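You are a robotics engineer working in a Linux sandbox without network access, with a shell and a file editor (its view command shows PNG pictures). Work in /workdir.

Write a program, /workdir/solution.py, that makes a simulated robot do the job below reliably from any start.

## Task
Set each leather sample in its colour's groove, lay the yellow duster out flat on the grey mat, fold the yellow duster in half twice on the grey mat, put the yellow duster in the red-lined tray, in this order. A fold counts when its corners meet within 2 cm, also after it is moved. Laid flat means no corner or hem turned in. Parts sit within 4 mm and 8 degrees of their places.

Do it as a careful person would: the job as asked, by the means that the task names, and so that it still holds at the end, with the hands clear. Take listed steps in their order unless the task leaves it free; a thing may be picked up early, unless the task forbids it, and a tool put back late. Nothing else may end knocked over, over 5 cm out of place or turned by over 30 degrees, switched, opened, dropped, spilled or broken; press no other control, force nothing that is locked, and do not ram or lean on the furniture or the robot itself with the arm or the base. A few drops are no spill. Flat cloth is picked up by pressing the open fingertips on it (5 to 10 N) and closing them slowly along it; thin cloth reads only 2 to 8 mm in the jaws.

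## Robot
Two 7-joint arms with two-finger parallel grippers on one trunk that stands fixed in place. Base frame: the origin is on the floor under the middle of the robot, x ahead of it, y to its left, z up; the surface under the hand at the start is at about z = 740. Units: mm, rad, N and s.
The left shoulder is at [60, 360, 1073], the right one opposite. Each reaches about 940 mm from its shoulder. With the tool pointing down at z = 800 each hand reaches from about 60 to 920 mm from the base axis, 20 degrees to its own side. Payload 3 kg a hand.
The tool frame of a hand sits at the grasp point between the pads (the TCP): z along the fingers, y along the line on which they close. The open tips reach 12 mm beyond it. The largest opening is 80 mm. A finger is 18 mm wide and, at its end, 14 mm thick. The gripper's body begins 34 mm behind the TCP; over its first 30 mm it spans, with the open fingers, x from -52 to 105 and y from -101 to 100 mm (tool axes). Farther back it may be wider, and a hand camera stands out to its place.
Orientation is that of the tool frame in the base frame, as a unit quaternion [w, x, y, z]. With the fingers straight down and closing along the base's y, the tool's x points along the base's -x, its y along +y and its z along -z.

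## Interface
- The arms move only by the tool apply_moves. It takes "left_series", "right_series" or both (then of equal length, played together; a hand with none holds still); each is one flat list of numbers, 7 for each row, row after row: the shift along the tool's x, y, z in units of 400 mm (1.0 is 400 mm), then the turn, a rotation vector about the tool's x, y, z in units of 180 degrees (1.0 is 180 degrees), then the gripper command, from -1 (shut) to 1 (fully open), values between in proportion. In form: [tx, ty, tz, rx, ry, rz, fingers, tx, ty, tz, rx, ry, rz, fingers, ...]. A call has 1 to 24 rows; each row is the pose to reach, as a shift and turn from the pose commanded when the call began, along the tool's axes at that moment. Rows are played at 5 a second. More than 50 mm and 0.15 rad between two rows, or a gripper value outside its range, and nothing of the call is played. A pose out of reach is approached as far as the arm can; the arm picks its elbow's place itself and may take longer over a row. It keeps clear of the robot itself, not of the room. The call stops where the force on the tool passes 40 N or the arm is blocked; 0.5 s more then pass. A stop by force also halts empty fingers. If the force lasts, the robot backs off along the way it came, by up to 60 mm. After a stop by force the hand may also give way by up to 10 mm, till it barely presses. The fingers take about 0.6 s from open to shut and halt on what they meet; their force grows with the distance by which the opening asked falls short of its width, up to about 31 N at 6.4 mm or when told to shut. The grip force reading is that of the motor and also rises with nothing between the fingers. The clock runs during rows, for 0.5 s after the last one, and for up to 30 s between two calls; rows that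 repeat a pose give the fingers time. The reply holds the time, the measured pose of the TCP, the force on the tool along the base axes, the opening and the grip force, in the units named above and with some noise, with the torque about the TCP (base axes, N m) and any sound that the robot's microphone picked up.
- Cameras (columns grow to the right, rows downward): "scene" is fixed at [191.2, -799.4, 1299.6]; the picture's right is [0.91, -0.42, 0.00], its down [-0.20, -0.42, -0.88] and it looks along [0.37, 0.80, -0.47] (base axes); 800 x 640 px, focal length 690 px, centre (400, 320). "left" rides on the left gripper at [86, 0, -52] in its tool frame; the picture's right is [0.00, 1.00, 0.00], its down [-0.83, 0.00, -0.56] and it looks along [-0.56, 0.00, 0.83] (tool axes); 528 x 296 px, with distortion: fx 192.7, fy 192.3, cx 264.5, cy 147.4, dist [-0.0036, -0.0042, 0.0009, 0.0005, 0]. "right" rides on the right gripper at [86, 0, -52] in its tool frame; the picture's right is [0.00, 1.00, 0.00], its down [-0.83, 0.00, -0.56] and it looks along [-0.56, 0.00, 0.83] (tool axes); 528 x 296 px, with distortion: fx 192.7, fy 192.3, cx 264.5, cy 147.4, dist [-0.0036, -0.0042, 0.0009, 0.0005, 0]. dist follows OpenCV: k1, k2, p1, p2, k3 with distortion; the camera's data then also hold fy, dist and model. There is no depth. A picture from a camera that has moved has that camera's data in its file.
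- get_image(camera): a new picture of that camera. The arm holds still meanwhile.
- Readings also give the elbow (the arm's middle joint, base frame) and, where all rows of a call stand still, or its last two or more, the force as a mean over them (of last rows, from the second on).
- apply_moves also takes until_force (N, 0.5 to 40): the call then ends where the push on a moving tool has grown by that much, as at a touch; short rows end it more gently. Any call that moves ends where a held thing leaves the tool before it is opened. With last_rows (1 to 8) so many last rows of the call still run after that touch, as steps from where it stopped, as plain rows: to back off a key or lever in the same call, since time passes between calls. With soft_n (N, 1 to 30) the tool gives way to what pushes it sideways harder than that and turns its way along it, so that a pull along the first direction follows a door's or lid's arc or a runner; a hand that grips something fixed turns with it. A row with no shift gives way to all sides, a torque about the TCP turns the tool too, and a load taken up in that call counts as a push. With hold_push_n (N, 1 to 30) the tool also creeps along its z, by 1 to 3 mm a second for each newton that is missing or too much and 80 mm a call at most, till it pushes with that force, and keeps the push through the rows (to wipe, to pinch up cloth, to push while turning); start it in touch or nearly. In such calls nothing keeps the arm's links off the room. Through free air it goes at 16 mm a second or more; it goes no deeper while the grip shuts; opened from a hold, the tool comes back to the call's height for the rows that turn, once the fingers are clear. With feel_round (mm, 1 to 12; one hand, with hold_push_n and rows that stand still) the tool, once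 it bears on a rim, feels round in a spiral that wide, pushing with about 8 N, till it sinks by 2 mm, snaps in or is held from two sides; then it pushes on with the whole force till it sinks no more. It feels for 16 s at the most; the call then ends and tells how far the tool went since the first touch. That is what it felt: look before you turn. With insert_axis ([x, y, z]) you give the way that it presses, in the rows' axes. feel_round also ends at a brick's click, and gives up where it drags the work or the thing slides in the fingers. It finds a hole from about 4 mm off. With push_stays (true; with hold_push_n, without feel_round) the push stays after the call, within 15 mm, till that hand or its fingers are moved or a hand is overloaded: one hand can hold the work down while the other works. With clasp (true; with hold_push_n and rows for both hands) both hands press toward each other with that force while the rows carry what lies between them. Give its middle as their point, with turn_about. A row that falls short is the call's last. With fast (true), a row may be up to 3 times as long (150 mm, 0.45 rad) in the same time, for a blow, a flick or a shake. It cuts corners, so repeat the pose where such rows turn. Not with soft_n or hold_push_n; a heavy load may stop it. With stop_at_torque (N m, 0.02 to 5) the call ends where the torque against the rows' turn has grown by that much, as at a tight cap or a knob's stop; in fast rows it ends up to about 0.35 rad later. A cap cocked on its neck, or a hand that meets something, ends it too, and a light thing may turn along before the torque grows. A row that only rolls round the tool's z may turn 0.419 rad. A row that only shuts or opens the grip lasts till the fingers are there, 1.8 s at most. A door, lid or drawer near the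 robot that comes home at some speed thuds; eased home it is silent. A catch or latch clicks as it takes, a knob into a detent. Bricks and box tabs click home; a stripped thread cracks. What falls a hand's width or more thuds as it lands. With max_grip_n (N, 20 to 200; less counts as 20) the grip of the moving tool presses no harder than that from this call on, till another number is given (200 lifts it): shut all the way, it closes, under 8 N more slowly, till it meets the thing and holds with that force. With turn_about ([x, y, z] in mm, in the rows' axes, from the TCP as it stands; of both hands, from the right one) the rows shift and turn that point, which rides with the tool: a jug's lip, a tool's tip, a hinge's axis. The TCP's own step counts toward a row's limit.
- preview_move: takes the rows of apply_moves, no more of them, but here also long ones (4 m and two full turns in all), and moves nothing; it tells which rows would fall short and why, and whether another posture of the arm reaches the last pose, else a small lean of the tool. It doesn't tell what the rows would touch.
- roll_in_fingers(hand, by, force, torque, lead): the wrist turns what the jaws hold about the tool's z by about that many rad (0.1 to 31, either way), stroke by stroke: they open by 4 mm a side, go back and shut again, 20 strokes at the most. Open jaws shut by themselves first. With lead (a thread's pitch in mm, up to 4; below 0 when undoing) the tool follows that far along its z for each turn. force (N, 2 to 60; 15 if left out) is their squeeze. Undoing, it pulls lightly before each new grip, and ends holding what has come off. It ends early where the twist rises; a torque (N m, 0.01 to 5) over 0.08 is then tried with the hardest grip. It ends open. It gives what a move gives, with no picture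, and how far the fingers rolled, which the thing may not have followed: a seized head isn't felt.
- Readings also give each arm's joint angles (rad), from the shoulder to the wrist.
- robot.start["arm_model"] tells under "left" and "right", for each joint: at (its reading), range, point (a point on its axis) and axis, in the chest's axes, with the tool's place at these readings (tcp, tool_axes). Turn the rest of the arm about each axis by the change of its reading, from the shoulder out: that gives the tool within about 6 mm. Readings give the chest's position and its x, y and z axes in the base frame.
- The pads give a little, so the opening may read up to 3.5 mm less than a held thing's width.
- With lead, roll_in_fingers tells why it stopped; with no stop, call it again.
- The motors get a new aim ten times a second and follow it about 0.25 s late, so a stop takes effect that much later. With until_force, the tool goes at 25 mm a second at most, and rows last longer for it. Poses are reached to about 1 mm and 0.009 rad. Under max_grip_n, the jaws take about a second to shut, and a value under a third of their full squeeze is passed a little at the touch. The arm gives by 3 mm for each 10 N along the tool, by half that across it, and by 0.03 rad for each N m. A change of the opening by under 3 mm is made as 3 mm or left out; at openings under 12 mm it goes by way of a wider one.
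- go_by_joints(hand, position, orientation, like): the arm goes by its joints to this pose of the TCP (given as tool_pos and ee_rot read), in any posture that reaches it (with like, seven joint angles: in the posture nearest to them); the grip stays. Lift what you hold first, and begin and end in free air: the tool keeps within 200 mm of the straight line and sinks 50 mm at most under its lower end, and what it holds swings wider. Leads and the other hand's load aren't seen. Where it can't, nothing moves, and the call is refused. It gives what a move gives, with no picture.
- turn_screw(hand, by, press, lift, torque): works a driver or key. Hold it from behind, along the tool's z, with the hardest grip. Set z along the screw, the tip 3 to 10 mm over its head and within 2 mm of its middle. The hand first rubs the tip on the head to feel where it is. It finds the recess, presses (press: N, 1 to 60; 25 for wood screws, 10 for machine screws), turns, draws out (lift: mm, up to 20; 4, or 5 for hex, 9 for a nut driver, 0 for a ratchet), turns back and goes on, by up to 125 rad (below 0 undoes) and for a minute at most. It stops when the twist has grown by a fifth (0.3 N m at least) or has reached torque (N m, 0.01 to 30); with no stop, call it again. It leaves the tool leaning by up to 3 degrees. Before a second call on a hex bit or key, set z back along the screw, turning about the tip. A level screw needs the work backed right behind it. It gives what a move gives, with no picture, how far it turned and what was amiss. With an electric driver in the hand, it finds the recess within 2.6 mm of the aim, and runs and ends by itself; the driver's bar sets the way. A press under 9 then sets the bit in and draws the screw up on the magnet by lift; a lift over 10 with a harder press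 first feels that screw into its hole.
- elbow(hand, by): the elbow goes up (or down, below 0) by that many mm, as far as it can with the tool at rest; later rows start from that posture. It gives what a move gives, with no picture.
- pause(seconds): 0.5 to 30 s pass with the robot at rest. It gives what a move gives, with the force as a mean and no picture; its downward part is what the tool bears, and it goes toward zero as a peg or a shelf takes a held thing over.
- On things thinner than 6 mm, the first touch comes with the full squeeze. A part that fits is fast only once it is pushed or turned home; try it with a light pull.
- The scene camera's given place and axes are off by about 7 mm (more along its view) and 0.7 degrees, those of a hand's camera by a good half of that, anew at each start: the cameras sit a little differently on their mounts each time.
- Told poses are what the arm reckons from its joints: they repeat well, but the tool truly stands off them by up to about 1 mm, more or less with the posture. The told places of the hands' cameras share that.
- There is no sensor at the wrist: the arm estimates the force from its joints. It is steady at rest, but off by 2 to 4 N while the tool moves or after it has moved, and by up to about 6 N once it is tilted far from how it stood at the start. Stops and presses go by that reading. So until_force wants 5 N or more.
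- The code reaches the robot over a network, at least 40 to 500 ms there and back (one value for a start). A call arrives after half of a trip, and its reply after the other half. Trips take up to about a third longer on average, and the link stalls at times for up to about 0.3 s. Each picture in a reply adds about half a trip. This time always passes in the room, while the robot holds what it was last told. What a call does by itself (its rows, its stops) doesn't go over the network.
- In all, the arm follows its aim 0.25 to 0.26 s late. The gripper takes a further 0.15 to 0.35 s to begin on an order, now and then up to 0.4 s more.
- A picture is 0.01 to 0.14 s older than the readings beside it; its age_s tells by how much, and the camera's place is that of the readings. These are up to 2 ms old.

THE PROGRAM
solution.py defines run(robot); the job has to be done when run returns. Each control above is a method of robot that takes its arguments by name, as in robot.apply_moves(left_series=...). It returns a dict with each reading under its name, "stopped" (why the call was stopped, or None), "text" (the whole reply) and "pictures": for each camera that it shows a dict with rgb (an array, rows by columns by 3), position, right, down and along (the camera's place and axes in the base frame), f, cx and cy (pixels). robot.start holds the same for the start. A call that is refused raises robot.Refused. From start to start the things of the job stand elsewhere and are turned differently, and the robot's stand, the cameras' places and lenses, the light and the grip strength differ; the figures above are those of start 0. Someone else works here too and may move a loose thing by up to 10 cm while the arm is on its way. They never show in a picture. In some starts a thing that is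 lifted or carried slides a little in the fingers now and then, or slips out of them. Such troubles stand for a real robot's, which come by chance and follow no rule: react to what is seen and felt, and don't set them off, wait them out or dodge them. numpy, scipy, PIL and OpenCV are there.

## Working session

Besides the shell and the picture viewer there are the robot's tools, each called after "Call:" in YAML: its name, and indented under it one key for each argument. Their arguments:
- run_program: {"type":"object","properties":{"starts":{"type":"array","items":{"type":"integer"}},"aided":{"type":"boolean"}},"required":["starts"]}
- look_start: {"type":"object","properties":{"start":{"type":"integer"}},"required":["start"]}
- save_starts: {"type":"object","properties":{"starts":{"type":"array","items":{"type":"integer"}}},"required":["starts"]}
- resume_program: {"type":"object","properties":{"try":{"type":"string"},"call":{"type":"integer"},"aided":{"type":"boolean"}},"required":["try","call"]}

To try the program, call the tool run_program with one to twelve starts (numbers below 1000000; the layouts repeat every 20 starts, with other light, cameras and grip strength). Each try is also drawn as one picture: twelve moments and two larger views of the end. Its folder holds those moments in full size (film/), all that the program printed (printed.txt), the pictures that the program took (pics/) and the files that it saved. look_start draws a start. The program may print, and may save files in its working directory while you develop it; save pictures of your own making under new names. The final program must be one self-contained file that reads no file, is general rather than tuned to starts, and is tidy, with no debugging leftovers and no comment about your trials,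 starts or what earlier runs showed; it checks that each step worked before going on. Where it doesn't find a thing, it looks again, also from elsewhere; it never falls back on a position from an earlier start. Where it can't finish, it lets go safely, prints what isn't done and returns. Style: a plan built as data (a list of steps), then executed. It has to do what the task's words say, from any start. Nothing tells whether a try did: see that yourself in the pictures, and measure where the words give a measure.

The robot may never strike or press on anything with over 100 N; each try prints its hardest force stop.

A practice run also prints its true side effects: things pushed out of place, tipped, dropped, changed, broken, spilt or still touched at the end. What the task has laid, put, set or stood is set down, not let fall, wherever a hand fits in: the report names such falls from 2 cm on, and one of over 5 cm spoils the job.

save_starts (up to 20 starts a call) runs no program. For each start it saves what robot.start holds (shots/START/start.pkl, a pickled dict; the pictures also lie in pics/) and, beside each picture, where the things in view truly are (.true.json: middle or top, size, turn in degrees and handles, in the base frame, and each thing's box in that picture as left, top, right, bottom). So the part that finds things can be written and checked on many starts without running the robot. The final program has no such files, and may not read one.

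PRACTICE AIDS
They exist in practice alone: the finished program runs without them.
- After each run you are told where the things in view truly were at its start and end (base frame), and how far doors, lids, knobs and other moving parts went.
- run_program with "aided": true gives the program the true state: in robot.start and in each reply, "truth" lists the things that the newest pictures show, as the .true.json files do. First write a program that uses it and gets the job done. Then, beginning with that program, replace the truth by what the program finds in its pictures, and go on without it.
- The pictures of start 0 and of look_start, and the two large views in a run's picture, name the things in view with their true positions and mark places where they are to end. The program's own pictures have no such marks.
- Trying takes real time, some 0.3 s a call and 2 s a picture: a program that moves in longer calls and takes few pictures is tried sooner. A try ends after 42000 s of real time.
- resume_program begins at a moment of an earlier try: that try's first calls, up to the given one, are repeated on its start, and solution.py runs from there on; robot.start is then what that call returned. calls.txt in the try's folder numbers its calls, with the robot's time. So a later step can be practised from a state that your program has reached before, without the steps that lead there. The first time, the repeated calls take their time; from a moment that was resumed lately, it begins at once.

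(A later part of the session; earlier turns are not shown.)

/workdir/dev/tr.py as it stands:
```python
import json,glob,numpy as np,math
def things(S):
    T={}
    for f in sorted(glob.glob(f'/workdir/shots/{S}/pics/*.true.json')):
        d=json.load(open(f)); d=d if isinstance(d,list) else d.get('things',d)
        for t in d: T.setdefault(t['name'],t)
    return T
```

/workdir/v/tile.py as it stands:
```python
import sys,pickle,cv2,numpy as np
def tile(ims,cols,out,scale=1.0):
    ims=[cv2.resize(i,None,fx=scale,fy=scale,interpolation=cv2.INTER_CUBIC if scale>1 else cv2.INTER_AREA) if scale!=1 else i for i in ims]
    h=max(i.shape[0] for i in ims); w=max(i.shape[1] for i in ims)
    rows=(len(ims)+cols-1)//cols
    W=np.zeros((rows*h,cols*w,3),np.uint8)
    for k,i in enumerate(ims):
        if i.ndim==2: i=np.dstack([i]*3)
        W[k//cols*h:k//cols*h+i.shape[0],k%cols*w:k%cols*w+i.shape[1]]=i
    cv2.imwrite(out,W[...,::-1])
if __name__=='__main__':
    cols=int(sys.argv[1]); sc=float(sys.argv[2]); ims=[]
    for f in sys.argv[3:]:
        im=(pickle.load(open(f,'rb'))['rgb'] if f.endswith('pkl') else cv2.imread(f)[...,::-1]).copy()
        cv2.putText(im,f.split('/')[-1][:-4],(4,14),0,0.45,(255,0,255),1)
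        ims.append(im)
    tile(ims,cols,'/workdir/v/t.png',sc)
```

```bash
cd /workdir; cat src/shape.py src/site.py src/debug.py src/x5.py
```

```text
# ---------------------------------------------------------------- seeing: duster and tray

DUSTER_SIDE = 298.0
TRAY_HALF_SIZE, TRAY_WALL, TRAY_FLOOR, TRAY_HEIGHT = 100.0, 6.0, 4.0, 24.0


class Corner(namedtuple("Corner", "tip hems runs blunt")):
    """A corner of an outline: the ways of its two edges, how far each runs straight, and how much its tip lacks."""

    @property
    def angle(self):
        return math.degrees(math.acos(np.clip(self.hems[0] @ self.hems[1], -1, 1)))

    @property
    def flaw(self):
        """How much, roughly in mm, it differs from a square corner that lies flat."""
        return self.blunt + max(abs(self.angle - 90) - 5, 0) / 2

    def edge_toward(self, point):
        """Which of the two edges leads toward the point."""
        return int(np.argmax(np.array(self.hems) @ (point[:2] - self.tip)))

    def inward(self, edge):
        """The direction from that edge into the cloth."""
        return leftward(self.hems[edge]) * (1 if edge == 0 else -1)


class Hem(namedtuple("Hem", "ends along outward")):
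    """A side of the sheet: the corner for each hand, the way from the right one to the left one, and the way out."""

    @property
    def flaw(self):
        """How much, roughly in mm, it differs from a whole hem that lies flat."""
        left, right = self.ends["left"], self.ends["right"]
        return left.flaw + right.flaw + max(DUSTER_SIDE - 6 - length(left.tip - right.tip), 0) / 1.5

    def turn(self, sign):
        """The turn of the left (sign 1) or right (-1) hand at which it faces the other along the hem."""
        return wrap(bearing(self.along) - 90) - sign * 90, 0, 0


class Outline:
    """The duster's silhouette from above, as points 2 mm apart, counter-clockwise."""

    SPACING = 2.0

    def __init__(self, border, whole):
        walked = np.r_[0, np.cumsum(np.linalg.norm(np.diff(border, axis=0, append=border[:1]), axis=1))]
        steps = np.arange(0, walked[-1], self.SPACING)
        self.points = np.stack([np.interp(steps, walked[:-1], border[:, i]) for i in (0, 1)], -1)
        self.whole = whole
        moments = cv2.moments(self.points.astype(np.float32))
        self.middle = vec(moments["m10"], moments["m01"]) / moments["m00"]
        self.cover = moments["m00"] / DUSTER_SIDE ** 2

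    def farthest(self, direction):
        return self.points[np.argmax(self.points @ direction[:2])]

    def nearest(self, point):
        return self.points[np.argmin(np.linalg.norm(self.points - point[:2], axis=1))]

    def corner(self, near, reach=60.0):
        """The corner at the outline's point nearest to near, from lines along the next reach mm on both sides."""
        index = np.argmin(np.linalg.norm(self.points - near[:2], axis=1))
        lines, runs = [], []
        for sense in (1, -1):
            ahead = np.roll(self.points, -index, axis=0)[::sense][:len(self.points) // 2]
            part = ahead[min(5, len(ahead) - 3):round(reach / self.SPACING)]
            way = np.linalg.svd(part - part.mean(0))[2][0]
            lines.append((part.mean(0), way * np.sign(way @ (part[-1] - part[0]))))
            runs.append(self.straight_run(ahead[3:]))
        (first, first_way), (second, second_way) = lines
        tip = self.points[index]
        if abs(first_way @ second_way) < 0.8:
            tip = first + first_way * ((second - first) @ leftward(second_way)) / (first_way @ leftward(second_way))
        return Corner(tip, (first_way, second_way), runs, np.linalg.norm(self.points - tip, axis=1).min())

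    @staticmethod
    def straight_run(points):
        """How far the points follow a nearly straight line from the first."""
        run = 0.0
        for count in range(6, len(points), 3):
            chord = points[count] - points[0]
            if np.abs((points[:count] - points[0]) @ leftward(unit(chord))).max() > 3 + length(chord) / 25:
                break
            run = length(chord)
        return run

    def box(self):
        """The pose, within 45 degrees of the base's axes, and the size of the tightest rectangle round the outline."""
        yaw = wrap(cv2.minAreaRect(self.points.astype(np.float32))[2], 90)
        own = local(self.points, vec(0, 0, yaw))
        return np.r_[placed((own.max(0) + own.min(0)) / 2, vec(0, 0, yaw)), yaw], np.ptp(own, axis=0)

    def box_corners(self):
        """The outline's corners by their place: {(x sign, y sign): Corner}."""
        yaw = self.box()[0][2]
        return {signs: self.corner(self.farthest(placed(signs, vec(0, 0, yaw))), 80)
                for signs in ((1, 1), (-1, 1), (-1, -1), (1, -1))}

    def hems(self):
        """The outline's sides by their place; at the left and right ones, that side's hand has the far corner."""
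        corners, hems = self.box_corners(), {}
        for place, left, right in (("far", (1, 1), (1, -1)), ("near", (-1, 1), (-1, -1)),
                                   ("left", (1, 1), (-1, 1)), ("right", (-1, -1), (1, -1))):
            way = corners[left].tip - corners[right].tip
            along = way / max(length(way), 1e-6)
            hems[place] = Hem({"left": corners[left], "right": corners[right]}, along,
                              leftward(along) * (-1 if place == "far" else 1))
        return hems

    def dent(self):
        """How far the outline strays from the straight lines between its four corners."""
        tips = np.array([corner.tip for corner in self.box_corners().values()], np.float32)
        return max(abs(cv2.pointPolygonTest(tips, tuple(point), True)) for point in self.points[::3])


def trace_duster(view, z):
    """The outline of the duster in a view, taken at the level z, or None."""
    plan = Plan(view, view.eye, 1200, z, 1.5)
    _, red, yellow = np.moveaxis(tones(plan.rgb), -1, 0)
    strength = np.where(plan.seen & (red > -0.15), yellow - 1.5 * np.maximum(red, 0.1), 0)
    labels, count = ndimage.label(ndimage.binary_opening(strength > 0.36, iterations=2))
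    sizes = np.bincount(labels.ravel())[1:] * plan.scale ** 2
    if count == 0 or sizes.max() < 3000:
        return None
    cloth = ndimage.binary_fill_holes(labels == 1 + np.argmax(sizes))
    cloth = ndimage.binary_dilation(cloth, iterations=4, mask=strength > 0.36)
    # On the dark mat the true edge lies where the colour is half way, which is farther in.
    shine = plan.rgb[..., :2].mean(-1) - plan.rgb[..., 2]
    cloth &= (shine > 0.5 * ndimage.maximum_filter(shine, 7)) | ndimage.binary_erosion(cloth, iterations=3)
    border = max(cv2.findContours(cloth.astype(np.uint8), cv2.RETR_EXTERNAL, cv2.CHAIN_APPROX_NONE)[0], key=len)
    border = ndimage.gaussian_filter1d(plan.point(border[:, 0, ::-1]), 1.0, axis=0, mode="wrap")
    return Outline(border, plan.seen[ndimage.binary_dilation(cloth, iterations=3)].all())


def spot_tray(view, table):
    """The pose of the tray with the red lining, or None."""
    plan = Plan(view, view.eye, 1200, table + TRAY_FLOOR, 2.5)
    light, red, yellow = np.moveaxis(tones(plan.rgb), -1, 0)
    lining = plan.seen & (red > 0.38) & (yellow < red - 0.05) & (light < view.white() - 0.7)

    def shape(points):
        distance = square_distance(points, TRAY_HALF_SIZE - TRAY_WALL)
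        return share((distance < 0) & (distance > -20)) - share((distance > 0) & (distance < 12))

    pose, score = plan.peak(*plan.match(lining, shape, 160, range(-45, 45, 2)))
    spot_tray.info = score  #DBG
    return pose if score > 0.4 else None


# ---------------------------------------------------------------- the workplace

class Site:
    """The arms, and what is known of the table that they work on."""

    SURVEY_SPOTS = ((540, 0), (620, 150), (620, -150), (420, 150), (420, -150))

    def __init__(self, robot):
        self.arms = Arms(robot)
        self.table = 740.0
        self.mat = None
        self.leaflet = None
        self.board = None
        self.tray = None
        self.contact = {}       # each hand's TCP height when its fingertips touch the mat

    def point(self, x, y, z=None):
        """A point given in the mat's frame, with its height over the table."""
        return at(placed(vec(x, y), self.mat), self.table + (MAT_THICKNESS if z is None else z))

    def aside(self, side):
        """The way of a hand up and out to its own side."""
        here = self.arms.pos(side)
        rest = vec(400, (450 if side == "left" else -450) + (0 if self.mat is None else self.mat[1] / 2), self.table + 260)
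        return [To(at(here, max(here[2], self.table + 130))), To(rest, (0, 0, 0))]

    def get_bearings(self):
        """Finds the mat, feels its height with each hand, and calibrates each hand's camera on its edges."""
        arms, poses = self.arms, []
        for side, other, sign in (("left", "right", -1), ("right", "left", 1)):
            arms.move({other: self.aside(other), side: [To(at(arms.pos(side), self.table + 300), grip=44)]})
            if self.mat is None:
                self.mat = self.search_mat(side)
            views = []
            for x, y, distance, yaw, pitch in ((0, 0, 450, 0, 23), (0, 0, 340, 90, 23), (70, 0, 300, 165, 23),
                                               (90, 20, 210, 90, 0), (110, 0, 210, 0, 0)):
                arms.go(side, vantage(self.point(x, sign * y), distance, sign * yaw, pitch))
                views.append(arms.look(side))
            arms.gain[side] = grey_gain(views[0], self.mat, self.point(0, 0)[2])
            self.feel_mat(side)
            views = [View(view.picture, np.zeros(6), arms.gain[side]) for view in views]
            try:
                pose, arms.mount[side] = calibrate(views, self.mat, self.contact[side] - TIP)
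            except Hitch:
                self.mat = None
                raise
            poses.append(pose)
            self.mat = np.mean(poses, axis=0)
            print(side, arms.mount[side].round(1), self.contact[side], end=" ")  #DBG
        self.table = np.mean(list(self.contact.values())) - TIP - MAT_THICKNESS

    def search_mat(self, side):
        for spot in self.SURVEY_SPOTS:
            self.arms.go(side, vantage(at(spot, self.table), 470, 0))
            pose = spot_mat(self.arms.look(side), self.table + MAT_THICKNESS)
            if pose is not None:
                return pose
        raise Hitch("the grey mat is not found")

    def feel_mat(self, side):
        spot, level = self.point(0, 40), self.table + MAT_THICKNESS + TIP
        self.arms.go(side, To(at(spot, level + 40), (0, 0, 0)), To(at(spot, level + 12)))
        self.contact[side] = self.arms.touch(side, spot, (0, 0, 0), level - 12, level + 6)[2]
        self.arms.go(side, To(at(spot, level + 100)))

    def clearance(self, pos, turn):
        """How far the hand's body stays in front of the leaflet at this pose."""
        if self.leaflet is None:
            return math.inf
        body = [(x, sign * y, -34) for x, y in ((-52, 25), (-30, 101), (30, 101), (108, 25)) for sign in (-1, 1)]
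        points = pos + np.array(body) @ attitude(turn).T
        own = local(points, self.leaflet)
        gaps = LEAFLET_SLOPE * (points[:, 2] - self.table) - own[:, 0]
        return gaps.min() if np.abs(own[:, 1]).min() < LEAFLET_HALF_WIDTH + 20 else math.inf

    def clear_of_leaflet(self, pos):
        """The position, moved away from the leaflet as far as an upright hand needs to turn freely."""
        if self.leaflet is None:
            return pos
        lack = local(pos, self.leaflet)[0] + 128 - LEAFLET_SLOPE * (pos[2] + 34 - self.table)
        return pos - max(lack, 0) * at(heading(self.leaflet[2]), 0)

    def travel(self, side, pose, height):
        """Takes a hand to the pose, rising to that height over the table first, and keeps it off the leaflet."""
        here = self.arms.pos(side)
        raised = at(here, max(here[2], self.table + height))
        over = at(pose.pos, max(pose.pos[2], self.table + height))
        self.arms.go(side, To(raised), To(self.clear_of_leaflet(raised)),
                     pose._replace(pos=self.clear_of_leaflet(over)), To(over), pose)
        if pose.pos[2] > self.table + 130:
            self.arms.untwist(side)


# ---------------------------------------------------------------- DEBUG
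import pickle, sys, base64, traceback, time as _time
_T0 = _time.time()
np.set_printoptions(precision=2, suppress=True, linewidth=200)
_look, _move = Arms.look, Arms.move
DBG = {'n': 0, 'truth': {}, 'tag': None}
def _note(r):
    for t in (r.get('truth') or []): DBG['truth'][t['name']] = t
def look(self, side, tag=None):
    r = self.robot.get_image(camera=side); _note(r)
    p = r['pictures'][side]; d = dict(p)
    d['reading'] = {k: v for k, v in self.reading.items() if k not in ('pictures', 'text', 'truth')}
    d['truth'] = r.get('truth'); d['mount'] = self.mount[side]; d['gain'] = self.gain[side]; d['side'] = side; d['grip'] = self.grip[side]
    f = sys._getframe(1)
    while f.f_code.co_name in ('look_from', 'look_down', 'survey', 'glance', 'seen', 'handle'): f = f.f_back
    name = '%03d_%s_%s' % (DBG['n'], side[0], tag or f.f_code.co_name.strip('<>')); DBG['n'] += 1
    pickle.dump(d, open(name + '.pkl', 'wb'))
    v = View(p, self.mount[side], self.gain[side]); v.name = name
    return v
def move(self, ways, *a, **k):
    try:
        r = _move(self, ways, *a, **k)
        for sd, w in ways.items():
            p = [x.pos for x in w if x.pos is not None]
            if not r and p and length(p[-1] - self.pos(sd)) > 12: print('SHORT', sd, sys._getframe(2).f_code.co_name, p[-1].round(), self.pos(sd).round(), self.reading['text'][:0])
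        return r
    except Hitch as e:
        f = sys._getframe(1); st = []
        while f and len(st) < 4: st.append(f'{f.f_code.co_name}:{f.f_lineno}'); f = f.f_back
        print('STOP', self.reading['time_s'], st, str(e)[:110]); raise
    finally:
        _note(self.reading)
Arms.look, Arms.move = look, move
def T(name):
    for k, t in DBG['truth'].items():
        if k.startswith(name): return t
NAMES = ('tan', 'black', 'red l', 'teal', 'brown', 'silver', 'pink')
def tpose(n):
    t = T(NAMES[n]); return t and np.r_[placed(vec(-4.1, 0), vec(*t['centre'][:2], t['yaw'])), t['yaw']]
def dbg_board():
    B = T('grooved'); bp = vec(*B['centre'][:2], B['yaw'])
    for n in range(7):
        t = T(NAMES[n])
        if t: print(NAMES[n][:3], (local(tpose(n), bp) - (GROOVE_APEXES[n], 0)).round(1), wrap(t['yaw'] - B['yaw']), t['tilt'], t['foot_top_z'][1] - B['foot_top_z'][1], end=' | ')
    print()
def ckpt(tag, *objs):
    a = objs[0].arms; a.wait()
    skip = ('arms', 'site', 'robot', 'reading', 'sorter')
    st = [{k: (('Board', tuple(v)) if isinstance(v, Board) else v) for k, v in vars(o).items() if k not in skip} for o in (a,) + objs]
    pickle.dump({'t': a.reading['time_s'], 'st': st, 'pos': np.r_[a.pos('left'), a.pos('right')], 'only': False}, open(f'ck_{tag}.state', 'wb'))
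def restore(blob, *objs):
    a = objs[0].arms; a.wait()
    for c in pickle.loads(base64.b64decode(blob)):
        if length(c['pos'] - np.r_[a.pos('left'), a.pos('right')]) < 1.0 or c['only']:
            for o, s in zip((a,) + objs, c['st']):
                for k, v in s.items(): setattr(o, k, Board(*v[1]) if isinstance(v, tuple) and len(v) and isinstance(v[0], str) and v[0] == 'Board' else v)
            return
def dbg_corner(tip):
    c = np.array(T('yellow')['own_corners']); d = np.linalg.norm(c[:, :2] - tip, axis=1)
    return '#%d:%.0f' % (d.argmin(), d.min())
def dbg_cloth(f, o=None):
    t = T('yellow'); c = np.array(t['own_corners'])
    g = sorted(round(length(c[i] - c[j])) for i, j in ((0, 3), (1, 2), (0, 1), (2, 3), (0, 2), (1, 3)))
    s = '[%d t%.0f open %.2f' % (DBG['n'] - 1, f.arms.reading['time_s'], t['lies_open'])
    if o is not None:
        s += ' cov %.2f' % o.cover
        if o.cover > 0.7 or f.folds: s += ' box %d %d@%d,%d dent %.0f fl %s' % (*o.box()[1], *local(o.box()[0], f.site.mat), o.dent(), ' '.join('%.0f' % k.flaw for k in o.box_corners().values()))
    if t['lies_open'] > 0.9 or f.folds: s += ' z ' + ' '.join('%d' % (z - 742) for z in c[:, 2])
    if f.folds: s += ' gaps ' + ' '.join(map(str, g[:2] if g[-1] > 200 else g))
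    print(s + ']')
def quick(robot):
    _note(robot.start)
    site = Site(robot); fo = Folder(site)
    site.arms.move({s: site.aside(s) for s in SIDES}); site.arms.go('left', vantage(vec(540, 100, 740), 470, 0, grip=44)); v = site.arms.look('left')
    m = T('grey mat'); site.mat = vec(*m['top'][:2], wrap(m['yaw'], 90)); site.contact = {'left': 754.1, 'right': 754.1}
    site.arms.gain['left'] = grey_gain(v, site.mat, 742)
    B = T('grooved'); site.board = vec(*B['centre'][:2], B['yaw']); t = T('red-lined'); site.tray = vec(*t['centre'][:2], wrap(t['yaw'], 90))
    return site, fo
def scene(a, tag):
    r = a.robot.get_image(camera='scene'); _note(r); cv2.imwrite('sc_%s.png' % tag, np.asarray(r['pictures']['scene']['rgb'])[..., ::-1])
    c = np.array(T('yellow')['own_corners']); s = [x for x in SIDES if a.grip[x] < 8]
    if s: print(tag, 'drop', (a.pos(s[0])[2] - c[:, 2]).round(), 'dist', np.linalg.norm(c - a.pos(s[0]), axis=1).round())
def run(robot):
  try:
    _note(robot.start)
    site = Site(robot); fo = Folder(site)
    site.get_bearings()
    B = T('grooved'); site.board = vec(*B['centre'][:2], B['yaw'])
    try:
        for n in range(6):
            try:
                if fo.is_flat(): break
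                fo.spread()
            except Hitch as e:
                print('HITCH', e); fo.outline = None; fo.let_go()
        if fo.is_flat() or fo.seen().cover > 0.93:
            print('FLAT', fo.is_flat()); fo.fold_first(); fo.fold_second(); fo.seen(); fo.put_away(); fo.seen()
    except Hitch as e: print('HITCH', e); fo.let_go()
  except Exception as e: print(traceback.format_exc()[-400:])
  print(site.arms.reading['time_s'], round(_time.time() - _T0))
```

```bash
cd /workdir; cat src/samples.py; cat dev/pv.py dev/cal.py dev/sc.py; cat src/state.py; cat src/x2.py src/x6.py src/x7.py; ls runs | tail -8
```

```text
# ---------------------------------------------------------------- the samples

Hold = namedtuple("Hold", "pose drop")     # a held sample's pose in the hand's level frame; its underside below the TCP


class Sorter:
    """Sets the samples in their grooves, with the right hand."""

    HAND = "right"
    SEARCH_SPOTS = ((-70, -290), (140, -290), (130, -60), (-70, -60), (140, -480), (-70, -480), (30, 120))
    BITE = 4.0          # the fingertips' height over a held sample's underside
    CARRY = 62.0        # the TCP's height over the table while a sample is carried
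    OPENING = 16.0
    USUAL_LEAN, MOST_LEAN = 12, 20

    def __init__(self, site):
        self.site, self.arms = site, site.arms
        self.board = None
        self.dots = None
        self.loose = []     # where loose samples were last seen
        self.vain = []      # where a close look has shown no sample
        self.stray = None   # the pose of a sample that lies on top of the board
        self.filled = set()
        self.pressed = set()    # the filled grooves whose samples have been felt to lie deep enough
        self.sure = False   # whether the board has been checked since a sample was last handled

    @property
    def empty(self):
        return [number for number in range(len(GROOVE_APEXES)) if number not in self.filled]

    def look_from(self, pose):
        self.site.travel(self.HAND, pose, self.CARRY)
        return self.arms.look(self.HAND)

    def hand_yaw(self, sample_yaw):
        """The hand's yaw for taking a sample, such that the wrist is at ease when it is over the grooves."""
        at_board = 30 + wrap(self.board.pose[2] + 60, 180)
        return yaw_facing(self.HAND, heading(at_board + sample_yaw - self.board.pose[2]))

    # ---- the board

    def view_board(self, board):
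        """Looks down on the board at its supposed pose. Returns the view, or None if the board isn't there."""
        view = self.look_from(vantage(at(board.pose, board.top), 210, 30 + wrap(board.pose[2] + 60, 180)))
        rough = spot_board(view, self.site.table, board.pose)
        if rough is None or length((rough.pose - board.pose)[:2]) > 30:
            return None
        board = board._replace(pose=rough.pose)
        if self.empty:
            board = fit_board(view, board, self.empty, 1.5 * len(self.empty))
        if board is None:
            return None
        self.board, self.site.board = board, board.pose
        return view

    def find_board(self):
        """Finds the board, where it was last seen or by looking round, and returns a view of it from above."""
        view = self.board and self.view_board(self.board)
        for spot in self.SEARCH_SPOTS:
            if view is None:
                rough = spot_board(self.look_from(vantage(self.site.point(*spot), 340, 0)), self.site.table)
                view = rough and self.view_board(rough)
        if view is None:
            raise Hitch("the grooved board is not found")
        return view

    def check_board(self):
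        """Reads the dots' colours, and sees which grooves hold their samples and whether one lies on the wood."""
        view = self.find_board()
        if self.dots is None:
            self.dots = self.board.dot_tones(view)
        for number, (dot, contents) in enumerate(zip(self.dots, self.board.groove_tones(view))):
            if tone_gap(dot, GROOVE_TONE) > 0.3:
                there = np.all(tone_gap(contents, dot) < tone_gap(contents, GROOVE_TONE))
                self.filled = self.filled | {number} if there else self.filled - {number}
        self.stray = spot_stray(view, self.board)
        if self.stray is not None:
            self.filled -= {number for number in self.filled
                            if length((self.board.groove(number)[0] - self.stray)[:2]) < 12}
        self.pressed &= self.filled
        self.sure = True
        print('check', sorted(self.filled), 'stray %.2f' % spot_stray.info)  #DBG

    def seated(self, count):
        return self.sure and self.stray is None and len(self.pressed) >= count

    # ---- finding a sample

    def is_loose(self, sample):
        off_board = square_distance(local(sample.pose, self.board.pose), BOARD_HALF_SIZE) > 3
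        least = 0.6 if on_mat(sample.pose, self.site.mat) < 0 else 0.75
        return off_board and sample.quality > least and min(faded_gap(sample.tone, dot) for dot in self.dots) < 0.25

    def find_samples(self):
        """Looks round till as many loose samples are seen as there are empty grooves."""
        site, seen = self.site, []
        for count, spot in enumerate(self.SEARCH_SPOTS, 1):
            view = self.look_from(vantage(site.point(*spot), 340, 0))
            if site.leaflet is None:
                site.leaflet = spot_leaflet(view, site.mat, site.table)
            seen += [sample for sample in spot_samples(view, site.mat, site.table, view.eye, 640)
                     if self.is_loose(sample) and all(length((sample.pose - pose)[:2]) > 25 for pose in self.vain)]
            seen.sort(key=lambda sample: -sample.quality)
            seen = [one for i, one in enumerate(seen)
                    if all(length((one.pose - other.pose)[:2]) > 15 for other in seen[:i])]
            if len(seen) >= len(self.empty) and count > 1:
                break
        self.loose = [sample.pose for sample in seen[:len(self.empty)]]
        print('seen', len(seen), count, site.leaflet)  #DBG
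        if not self.loose:
            self.vain = []
            raise Hitch("no loose sample is found")

    def room(self, grasp):
        """How far the hand would stay from the leaflet at this grasp; none if the wrist can't turn that far."""
        return self.site.clearance(grasp.pos, grasp.turn) if -100 < grasp.turn[0] < 195 else -math.inf

    def close_look(self, pose):
        """Measures the sample last seen at the pose, from straight over it. Returns it and its groove's number."""
        site = self.site
        for _ in range(3):
            yaw = 45 + wrap(pose[2] + 45, 180)
            if -100 < self.hand_yaw(pose[2]) < 195:
                yaw = self.hand_yaw(pose[2])
            over = site.clear_of_leaflet(at(pose[:2] + 12 * heading(yaw), site.table + 85))
            view = self.look_from(To(over, (yaw, 0, 0), self.OPENING))
            sample = fit_sample(view, pose, site.mat, site.table)
            if not (sample and self.is_loose(sample)):
                near = filter(self.is_loose, spot_samples(view, site.mat, site.table, pose, 360))
                sample = min(near, key=lambda sample: length((sample.pose - pose)[:2]), default=None)
            if sample is None:
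                break
            pose, change = sample.pose, sample.pose - pose
            if length(change[:2]) < 12 and abs(wrap(change[2])) < 12:
                self.loose = [other for other in self.loose if length((other - pose)[:2]) > 15]
                return pose, int(np.argmin(tone_gap(sample.tone, self.dots)))
        self.vain.append(pose)
        raise Hitch("a sample is not where it was seen")

    def rake(self, pose):
        """Draws a sample a little away from the leaflet with the shut fingertips, but never against the mat's edge."""
        site, arms, hand = self.site, self.arms, self.HAND
        spine = placed(arc_points(np.linspace(-1, 1, 44) * SAMPLE_HALF_LENGTH), pose)
        back = -heading(site.leaflet[2])
        pull = min(12 - self.room(self.roomiest_grasp(pose, self.USUAL_LEAN)), 28)
        while pull > 4 and on_mat(spine + pull * back, site.mat).min() < 12:
            pull -= 2
        if pull <= 4:
            return False
        spine = local(spine, site.leaflet)
        hooks = [vec(spine[np.abs(spine[:, 1] - y) < 17, 0].max() + 14, y) for y in spine[:, 1]]
        hook = min(hooks, key=lambda hook: 10 * max(hook[0] + 7, 0) + abs(hook[1] - spine[:, 1].mean()))
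        hook[0] = min(hook[0], -9)
        turn = (site.leaflet[2], -11, 0)
        start = at(placed(hook, site.leaflet), site.table + 4) - TIP * attitude(turn)[:, 2]
        site.travel(hand, To(start + (0, 0, 16), turn, 0), self.CARRY)
        arms.go(hand, To(start), step=3, until_force=6)
        arms.go(hand, To(arms.pos(hand) + at((pull + 2) * back, 0)), step=4, until_force=12)
        print('rake', hook, pull, arms.pos(hand) - start)  #DBG
        arms.go(hand, To(arms.pos(hand) - at(2 * back, -20)))
        return True

    def fetch(self, pose):
        """Moves a sample that can't be taken as its groove needs it to the mat. Returns where to look for it."""
        if self.room(self.roomiest_grasp(pose, self.USUAL_LEAN)) < 2 and self.rake(pose):
            return pose
        grasps = [self.roomiest_grasp(pose, lean) for lean in range(self.MOST_LEAN + 1)]
        grasp = next((grasp for grasp in grasps if self.room(grasp) > 2), grasps[-1])
        if self.room(grasp) < -5:
            raise Hitch("a sample lies too close to the leaflet")
        print('fetch', grasp.turn, self.room(grasp), end=' ')  #DBG
        self.take(grasp)
        yaw = 30 if abs(wrap(grasp.turn[0] - self.hand_yaw(pose[2]))) < 90 else -60
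        return np.r_[self.set_on_mat((yaw, grasp.turn[1], 0)), pose[2] + yaw - grasp.turn[0]]

    def next_sample(self):
        """The pose of a loose sample that the upright hand can take, and its groove's number."""
        if not self.loose:
            self.find_samples()
        self.loose.sort(key=lambda pose: (min(self.room(self.grasp(pose)), 15), -length((pose - self.board.pose)[:2])))
        pose = self.loose.pop()
        for _ in range(6):
            pose, number = self.close_look(pose)
            if self.room(self.grasp(pose)) > 6:
                return pose, number
            pose = self.fetch(pose)
        raise Hitch("a sample can't be brought into the open")

    # ---- picking up

    def grasp(self, pose):
        site = self.site
        height = ground_under(pose, site.mat, site.table) + self.BITE + TIP
        return To(at(pose, height), (self.hand_yaw(pose[2]), 0, 0), self.OPENING)

    def roomiest_grasp(self, pose, lean):
        """The better of the two grasps of a sample with the hand leaning away from the leaflet."""
        site, grasps = self.site, []
        away = vec(-1, 0) if site.leaflet is None else -heading(site.leaflet[2])
        shoulder = at(pose, ground_under(pose, site.mat, site.table) + 0.75 * SAMPLE_HEIGHT)
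        for offset in (90, -90):
            turn = leaning((yaw_facing(self.HAND, heading(pose[2] + offset)), 0, 0), away, lean)
            axes = attitude(turn)
            tips = shoulder + np.array([(x, y, 0) for x in (-9, 9) for y in (-18, 18)]) @ axes.T
            ground = site.table + MAT_THICKNESS * (on_mat(tips, site.mat) < 2)
            depth = min(np.min(tips[:, 2] - ground) - 0.4, 0.75 * SAMPLE_HEIGHT - self.BITE)
            grasps.append(To(shoulder + (depth - TIP) * axes[:, 2], turn, 13))
        return max(grasps, key=lambda grasp: min(self.room(grasp), 20) - abs(grasp.turn[0] - 45) / 100)

    def take(self, grasp):
        """Lowers the open fingers to the grasp, or as far as they go, shuts them and lifts what they hold."""
        site, arms, hand = self.site, self.arms, self.HAND
        above = grasp.pos - 14 * attitude(grasp.turn)[:, 2]
        site.travel(hand, grasp._replace(pos=above), self.CARRY)
        arms.go(hand, grasp, step=4, until_force=7)
        short = arms.pos(hand)[2] - grasp.pos[2]
        self.sure = False
        arms.go(hand, To(grip=4), To(grip=0))
        print('took %.1f' % short, arms.width(hand), end=' ')  #DBG
        if not 1.5 < arms.width(hand) < 12:
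            raise Hitch("the fingers did not close on the sample")
        lifted = at(above, site.table + self.CARRY)
        arms.go(hand, To(above), To(lifted), To(site.clear_of_leaflet(lifted)), step=20)
        return short

    def pick(self, pose):
        """Takes a sample by its middle, and measures how it sits in the fingers."""
        site, arms, hand = self.site, self.arms, self.HAND
        grasp = self.grasp(pose)
        drop = TIP + self.BITE + self.take(grasp)
        frame = np.r_[arms.pos(hand)[:2], arms.turn(hand)[0]]

        def posed(change):
            yaw = frame[2] + wrap(pose[2] - grasp.turn[0]) + math.degrees(change[0] / ARC_RADIUS)
            grip = frame[:2] + change[1] * leftward(heading(frame[2]))
            return np.r_[grip - placed(arc_points(change[0]), vec(0, 0, yaw)), yaw]

        seen = fit_outline(arms.look(hand), site.mat, site.table, arms.pos(hand)[2] - drop, posed, 2)
        held = seen.pose if seen and seen.quality > 0.6 else posed(np.zeros(2))
        # A shift of a millimetre or two may as well be the picture's error; a larger one is a slip.
        held -= (held - posed(np.zeros(2))) * np.clip((4 - length((held - frame)[:2])) / 4, 0, 0.45)
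        hold = Hold(np.r_[local(held, frame), held[2] - frame[2]], drop)
        print('hold', hold.pose.round(1), '%.1f' % drop, seen and round(seen.quality, 2), end=' ')  #DBG
        return hold

    def take_off_board(self, pose):
        """Moves a sample that lies badly on the board to the mat, where it can be taken properly."""
        turn = (45 + wrap(pose[2] + 45, 180), 0, 0)
        self.take(To(at(pose, self.board.top + TIP + 1.5), turn, 14))
        self.loose.append(np.r_[self.set_on_mat(turn), pose[2]])

    # ---- setting down

    def over_groove(self, number, hold, height, aside=0.0):
        """The hand's pose that has the held sample's underside at that height over the top of its groove."""
        groove, top = self.board.groove(number)
        yaw = yaw_facing(self.HAND, heading(groove[2] - hold.pose[2]))
        spot = placed(vec(aside, 0), groove) - placed(hold.pose[:2], vec(0, 0, yaw))
        return To(at(spot, top + height + hold.drop), (yaw, 0, 0))

    def aim(self, number, hold):
        """Holds the sample beside its groove and measures the board from there; False if the board has moved."""
        view = self.look_from(self.over_groove(number, hold, 14, aside=11))
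        rough = spot_board(view, self.site.table, self.board.pose)
        board = rough and np.array_equal(rough.pose, self.board.pose) and fit_board(view, self.board, self.empty, 1.0)
        print('aim %.2f' % spot_board.info, board and (board.pose - self.board.pose).round(1), *fit_board.info, end=' ')  #DBG
        self.board = board or self.board
        return bool(board)

    def insert(self, number, hold):
        arms, hand = self.arms, self.HAND
        if not self.aim(number, hold):
            self.find_board()
            self.aim(number, hold)
        home = self.over_groove(number, hold, TIP + 1.2 - hold.drop)
        arms.go(hand, self.over_groove(number, hold, 8), self.over_groove(number, hold, 3))
        arms.go(hand, home, step=2, until_force=5)
        print('short %.1f' % (arms.pos(hand)[2] - home.pos[2]), 'w', arms.width(hand), end=' ')  #DBG
        if arms.pos(hand)[2] > home.pos[2] + 2.2 or arms.width(hand) < 1.5:
            raise Hitch("the sample did not go into its groove")
        self.release()
        self.filled.add(number)

    def release(self):
        here = self.arms.pos(self.HAND)
        self.arms.go(self.HAND, To(here + (0, 0, 0.5), grip=12), To(here + (0, 0, 20)))

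    def set_on_mat(self, turn):
        """Sets the held sample on a free spot of the mat, and returns that spot."""
        site, arms, hand = self.site, self.arms, self.HAND
        spots = [site.point(x, y) for x in (60, 0, 120) for y in (-60, 0, 60)]
        others = self.loose + [self.board.pose]
        spot = max(spots, key=lambda spot: min(min(length(spot[:2] - other[:2]) for other in others), 170))
        site.travel(hand, To(spot + (0, 0, TIP + 16), turn), self.CARRY)
        arms.go(hand, To(spot + (0, 0, TIP + 2)), step=2, until_force=5)
        self.release()
        return spot[:2]

    def let_go(self):
        """Sets down on the mat whatever the hand holds, and leaves the hand open in free air."""
        site, arms, hand = self.site, self.arms, self.HAND
        if arms.grip[hand] < 8 and 1.5 < arms.width(hand) < 14:
            self.set_on_mat((arms.turn(hand)[0], 0, 0))
            self.loose = []
        here = arms.pos(hand)
        arms.go(hand, To(at(here, max(here[2], site.table + self.CARRY)), grip=self.OPENING))

    def press_home(self, number):
        """Presses on both ends of a sample in its groove. Tells whether it then lies at its proper depth."""
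        site, arms, hand = self.site, self.arms, self.HAND
        groove, top = self.board.groove(number)
        spot, turn = placed(vec(4.5, 0), groove), (45 + wrap(groove[2] - 45, 180), 0, 0)
        level = top + SAMPLE_HEIGHT - GROOVE_DEPTH + TIP
        site.travel(hand, To(at(spot, level + 10), turn, 50), BOARD_HEIGHT + 28)
        for _ in range(2):
            felt = arms.touch(hand, spot, turn, level - 2.5, level + 8)
            print('%.1f' % (felt[2] - level), end=' ')  #DBG
            if felt[2] < level + 2.8:
                break
            shifts = [placed(vec(x, y), vec(0, 0, groove[2])) for x, y in ((0, 2), (0, -2), (1.5, 0), (-1.5, 0), (0, 0))]
            arms.go(hand, *(To(felt + at(shift, -1)) for shift in shifts), To(at(spot, level + 10)), step=2)
            self.sure = False
        arms.go(hand, To(at(spot, level + 12)))
        return felt[2] < level + 2.8

    def set_next(self):
        """Sets one more sample in its groove, and checks it by touch and by sight."""
        if not self.sure:
            self.check_board()
        if self.stray is not None:
            self.take_off_board(self.stray)
        elif self.empty and self.filled == self.pressed:
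            pose, number = self.next_sample()
            print(NAMES[number][:3], 't %.0f' % self.arms.reading['time_s'], end=' ')  #DBG
            self.filled.discard(number)
            self.pressed.discard(number)
            self.insert(number, self.pick(pose))
        for number in self.filled - self.pressed:
            if self.press_home(number):
                self.pressed.add(number)
            else:
                self.take_off_board(self.board.groove(number)[0])
        self.check_board()
# usage: pv.py cols RUN:n,n,n ... -> top views with the outline and true corners
from L import *
ims=[]
cols=int(sys.argv[1]); size=float(os.environ.get('S',640)); px=int(os.environ.get('P',320))
for a in sys.argv[2:]:
    run,ns=a.split(':')
    for n in ns.split(','):
        d=pk(run,'%03d_*'%int(n))[0]; v=View(d,d['mount'],d['gain']); t=tget(d,'yellow'); c=np.array(t['own_corners'])
        mid=c[:,:2].mean(0); pl=Plan(v,mid,size,744,size/px); im=np.clip(pl.rgb*pl.seen[...,None],0,255).astype(np.uint8)[::-1,::-1].copy()
        P=lambda p:(int(px-1-(p[1]-pl.origin[1])/pl.scale),int(px-1-(p[0]-pl.origin[0])/pl.scale))
        for i,q in enumerate(c): cv2.circle(im,P(q),3,(255,0,0),-1); cv2.putText(im,str(i),(P(q)[0]+4,P(q)[1]-3),0,0.45,(0,255,255),1)
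        cv2.putText(im,'%s:%s %.2f'%(run.split('start')[1],n,t['lies_open']),(4,14),0,0.5,(255,60,255),1)
        ims.append(im)
show(ims,cols)
# usage: cal.py RUN -> src/state.py with the calibration of that run
from L import *
ds=pk(sys.argv[1],'*'); o={}
for d in ds: o[d['side']]=(d['mount'].tolist(),d['gain'].tolist())
open('/workdir/src/state.py','w').write('CAL = %r\n'%o)
# usage: sc.py cols RUN:tag,tag ... -> crops of scene pictures round the duster
from L import *
ims=[]
for a in sys.argv[2:]:
    run,ts=a.split(':')
    for t in ts.split(','):
        im=cv2.imread(f'/workdir/runs/{run}/sc_{t}.png')[...,::-1]
        f=im.astype(int); m=(f[...,0]-f[...,2]>70)&(f[...,1]-f[...,2]>55)
        lab,n=ndimage.label(m); k=1+np.argmax(np.bincount(lab.ravel())[1:]); ys,xs=np.nonzero(lab==k)
        R=int(os.environ.get('R',170)); cy,cx=np.clip(int((ys.min()+ys.max())/2),R,640-R),np.clip(int((xs.min()+xs.max())/2),R,800-R)
        c=cv2.resize(im[cy-R:cy+R,cx-R:cx+R].copy(),(340,340)); cv2.putText(c,run.split('start')[1]+' '+t,(4,14),0,0.5,(255,0,255),1); ims.append(c)
show(ims,int(sys.argv[1]))
CAL = {'left': ([4.182285872925672, -0.39104464719901294, 3.1369094451987873, 0.18782064146639796, -0.13992244664853762, 0.20516115607345795], [0.9807156438499868, 1.0133804188579218, 1.006501808394314]), 'right': ([-1.2213123998837176, 3.63067072057165, 0.8190174618000599, 0.1999093716214692, 0.04265822752278729, 0.13459907190611403], [1.0185409175111693, 1.0146765885615967, 0.9683657083657085])}
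def run(robot):
    _note(robot.start)
    site = Site(robot); so = Sorter(site)
    site.get_bearings(); print('mat err', site.mat[:2] - T('grey mat')['top'][:2], site.table)
    for n in range(14):
        if so.seated(7): break
        try: so.set_next()
        except Hitch as e:
            print('HITCH', e); so.let_go()
        ckpt(f's{n}', site, so)
    dbg_board()
    print(site.arms.reading['time_s'], _time.time() - _T0)
    site.arms.move({s: site.aside(s) for s in SIDES}); ckpt('done', site, so)
def line(fo, side, start, end, yaw, prof, step):
    site, a = fo.site, fo.arms
    start, end = site.point(*start), site.point(*end)
    here = a.pos(side); top = site.table + prof[0][1]
    a.go(side, To(at(here + 0.2 * (start - here), site.table + 200)), To(at(here + 0.5 * (start - here), top + 20), (yaw, 0, 0)), To(at(start, top)), To(at(start, top + 1)), step=30)
    a.go(side, *(To(at(start + s * (end - start), site.table + z)) for s, z in prof[1:]), step=step)
    return unit((start - end)[:2])
def run(robot):
  try:
    site, fo = quick(robot); a = site.arms
    heap = fo.handle(); lane = fo.lane()
    free = [p for p in heap.points if within_reach('left', To(at(p, site.table + 100), (0, 0, 0))) and square_distance(local(p, site.tray), TRAY_HALF_SIZE) > 35]
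    tip = max(free, key=lambda p: length(p - heap.middle)); inward = unit(heap.middle - tip)
    print('tip', dbg_corner(tip), end=' ')
    fo.pinch("left", tip + 22 * inward, (-20 + wrap(bearing(inward) + 110, 180), 0, 0), 52, hover=90)
    tailward = line(fo, 'left', (-90, -70), (130, 330), 0, ((0, 390), (0.5, 230), (0.92, 45), (1, 30)), 30); scene(a, 's1')
    fo.release('left'); fo.spot = site.point(50, 170)
    rope = fo.survey()
    first = rope.corner(rope.farthest(tailward), 45)
    print('A', round(first.angle), np.round(first.runs), round(first.blunt), dbg_corner(first.tip), end=' ')
    a.move({"left": site.aside("left")})
    fo.scoop_corner("right", first, int(np.argmax(first.runs)), site.mat[2] + 50)
    for tag, prof, step in (('v1', ((0, 410), (0.45, 300), (0.94, 45), (1, 28)), 22), ('v2', ((0, 410), (0.45, 300), (0.94, 45), (1, 28)), 48),
                            ('v3', ((0, 400), (0.3, 345), (0.65, 240), (0.96, 50), (1, 28)), 30), ('v0', ((0, 410), (0.92, 43), (1, 28)), 48)):
        a.move({"left": site.aside("left")})
        line(fo, 'right', (-160, 190), (150, -200), 37, prof, step); fo.glance(site.point(0, 90)); scene(a, tag)
  except Exception as e: print('HITCH', repr(e), traceback.format_exc()[-300:])
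  print(a.reading['time_s'], round(_time.time() - _T0))
def zs(): return [round(c[2]) for c in T('yellow')['own_corners']]
def run(robot):
  try:
    site, fo = quick(robot); a = site.arms; fo.spot = site.point(0, 20)
    o = fo.handle(); print(zs()); a.look('left')
    for signs, c in o.box_corners().items():
        side = 'left' if signs[1] > 0 else 'right'; out = -unit(c.hems[0] + c.hems[1])
        print(signs, dbg_corner(c.tip), end=' ')
        if dbg_corner(c.tip)[1] == '2': continue
        turn = fo.across(out, -signs[1] * 60); lv = site.contact[side]
        a.move({s: site.aside(s) for s in SIDES if s != side})
        site.travel(side, To(at(c.tip - 55 * out, lv + 10), turn, 0), 70)
        a.go(side, To(at(c.tip - 45 * out, lv + 4)), To(at(c.tip - 8 * out, lv + 3.5)), step=6)
        z = a.touch(side, c.tip - 8 * out, turn, lv - 3, lv + 8); a.wait(1); 
        a.go(side, To(z + at(5 * out, 4)), To(z + at(16 * out, 5)), To(z + at(16 * out, 60)), step=10); a.look(side); print(round(z[2] - lv, 1), zs())
    o = fo.handle(); a.wait(5); a.look('left'); print(zs())
  except Exception as e: print(traceback.format_exc()[-400:])
  print(site.arms.reading['time_s'], round(_time.time() - _T0))
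044_start13
044_start6
044_start8
045_start6
046_start0
046_start13
046_start6
046_start8
```

```bash
cd /workdir; sed -n 112,140p runs/046_start13/calls.txt | cut -c1-160; cat runs/046_start13/printed.txt; ls runs/046_start13; cat dev/L.py
```

```text
112 254.1 s apply_moves
113 255.6 s apply_moves
114 257.0 s apply_moves
115 259.4 s apply_moves
116 263.0 s apply_moves
117 266.2 s apply_moves
118 266.2 s get_image
119 270.2 s apply_moves
120 271.3 s apply_moves
121 273.6 s apply_moves
122 277.2 s apply_moves
123 278.1 s apply_moves
124 280.3 s apply_moves
125 283.9 s apply_moves
126 287.3 s apply_moves
127 291.4 s apply_moves
128 294.2 s apply_moves
129 297.8 s apply_moves
130 301.2 s apply_moves
131 301.2 s get_image
132 304.6 s apply_moves
133 307.6 s apply_moves
134 308.8 s apply_moves
135 310.9 s apply_moves
136 314.7 s apply_moves
137 314.9 s get_image
138 317.3 s apply_moves
139 319.6 s apply_moves
140 323.3 s apply_moves
left [ 4.2 -0.4  3.1  0.2 -0.1  0.2] 754.3 right [-1.2  3.6  0.8  0.2  0.   0.1] 754.4 [11 t53 open 0.26 cov 0.23]
tray [0.1 0.5 1. ] [ 0.03 38.87  0.  ]
flaws {} tip #2:44 z-0.5 w2.0 [14 t82 open 0.39 cov 0.34]
A 88 [ 48. 126.] 2 286 #0:1 z1.4 w2.0 span 263>322 [15 t112 open 0.40 cov 0.38]
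D 93 [239. 136.] 8 254 #1:9 z2.6 w0.0 z2.4 w2.3 span 238>263 [16 t150 open 0.93 cov 0.91 box 287 296@8,52 dent 8 fl 3 3 7 4 z 15 9 8 25]
[17 t169 open 0.96 cov 0.93 box 288 297@-19,41 dent 8 fl 3 3 2 3 z 15 7 6 25]
[18 t187 open 0.97 cov 0.95 box 297 300@-12,39 dent 5 fl 2 3 2 2 z 11 7 6 19]
flaws {'far': 9, 'near': 5, 'right': 4} z1.5 w2.3 z1.6 w2.3 span 265>263 [19 t229 open 0.97 cov 0.96 box 299 297@9,42 dent 8 fl 3 4 4 3 z 12 19 1 1]
[20 t248 open 0.98 cov 0.97 box 298 298@-31,29 dent 10 fl 4 4 3 2 z 12 19 1 1]
[21 t266 open 0.99 cov 0.98 box 298 297@-30,29 dent 3 fl 1 4 2 4 z 9 8 1 1]
FLAT True
z1.2 w2.3 z1.5 w2.0 [22 t301 open 0.50 cov 0.49 box 150 299@-23,38 dent 5 fl 4 3 7 1 z 1 1 2 1 gaps 2 8]
z3.6 w2.0 [23 t315 open 0.51 z 3 2 1 1 gaps 27 32]
z3.0 w2.7 [24 t344 open 0.27 cov 0.27 box 170 165@-12,31 dent 25 fl 1 8 5 6 z 1 1 1 1 gaps 5 48 71 76 83 88]
tray [-1.  -0.7 -1. ] [ 0.03 37.29  0.  ]
[27 t353 open 0.27 cov 0.27 box 170 165@-12,31 dent 25 fl 1 9 5 6 z 1 1 1 1 gaps 5 48 71 76 83 88]
STOP 367.4 ['put_away:1685', 'run:1792', '<module>:75', '_run_code:88'] stopped in row 11 (left hand): the held thing left the tool; the commanded pose is now the measured one
HITCH stopped in row 11 (left hand): the held thing left the tool; the commanded pose is now the measured one
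371.0 615
000_l_search_mat.pkl
001_l_get_bearings.pkl
002_l_get_bearings.pkl
003_l_get_bearings.pkl
004_l_get_bearings.pkl
005_l_get_bearings.pkl
006_r_get_bearings.pkl
007_r_get_bearings.pkl
008_r_get_bearings.pkl
009_r_get_bearings.pkl
010_r_get_bearings.pkl
011_l_is_flat.pkl
012_l_find_tray.pkl
013_l_find_tray.pkl
014_r_open_up.pkl
015_l_open_up.pkl
016_l_spread.pkl
017_l_spread.pkl
018_l_is_flat.pkl
019_l_spread.pkl
020_l_spread.pkl
021_l_is_flat.pkl
022_l_fold_second.pkl
023_l_hem.pkl
024_l_run.pkl
025_l_find_tray.pkl
026_l_find_tray.pkl
027_l_put_away.pkl
calls.txt
film
film.png
pics
printed.txt
solution.py
import sys, glob, pickle, numpy as np, cv2, time
np.set_printoptions(precision=2, suppress=True, linewidth=170)
sys.path.insert(0,'/workdir/v'); sys.path.insert(0,'/workdir/dev')
from tile import tile
from tr import things
import os
for m in ('core','sight','board','site','samples','shape','cloth'):
    f=f'/workdir/src/{m}.py'
    if os.path.exists(f): exec(compile(open(f).read(),f,'exec'),globals())
def pk(run,pat): return [pickle.load(open(f,'rb'))|{'file':f} for f in sorted(glob.glob(f'/workdir/runs/{run}/{pat}.pkl'))]
def tget(d,name):
    for t in d.get('truth') or []:
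        if t['name'].startswith(name): return t
def show(ims,cols,scale=1): tile([np.clip(i,0,255).astype(np.uint8) for i in ims],cols,'/workdir/v/t.png',scale)
```

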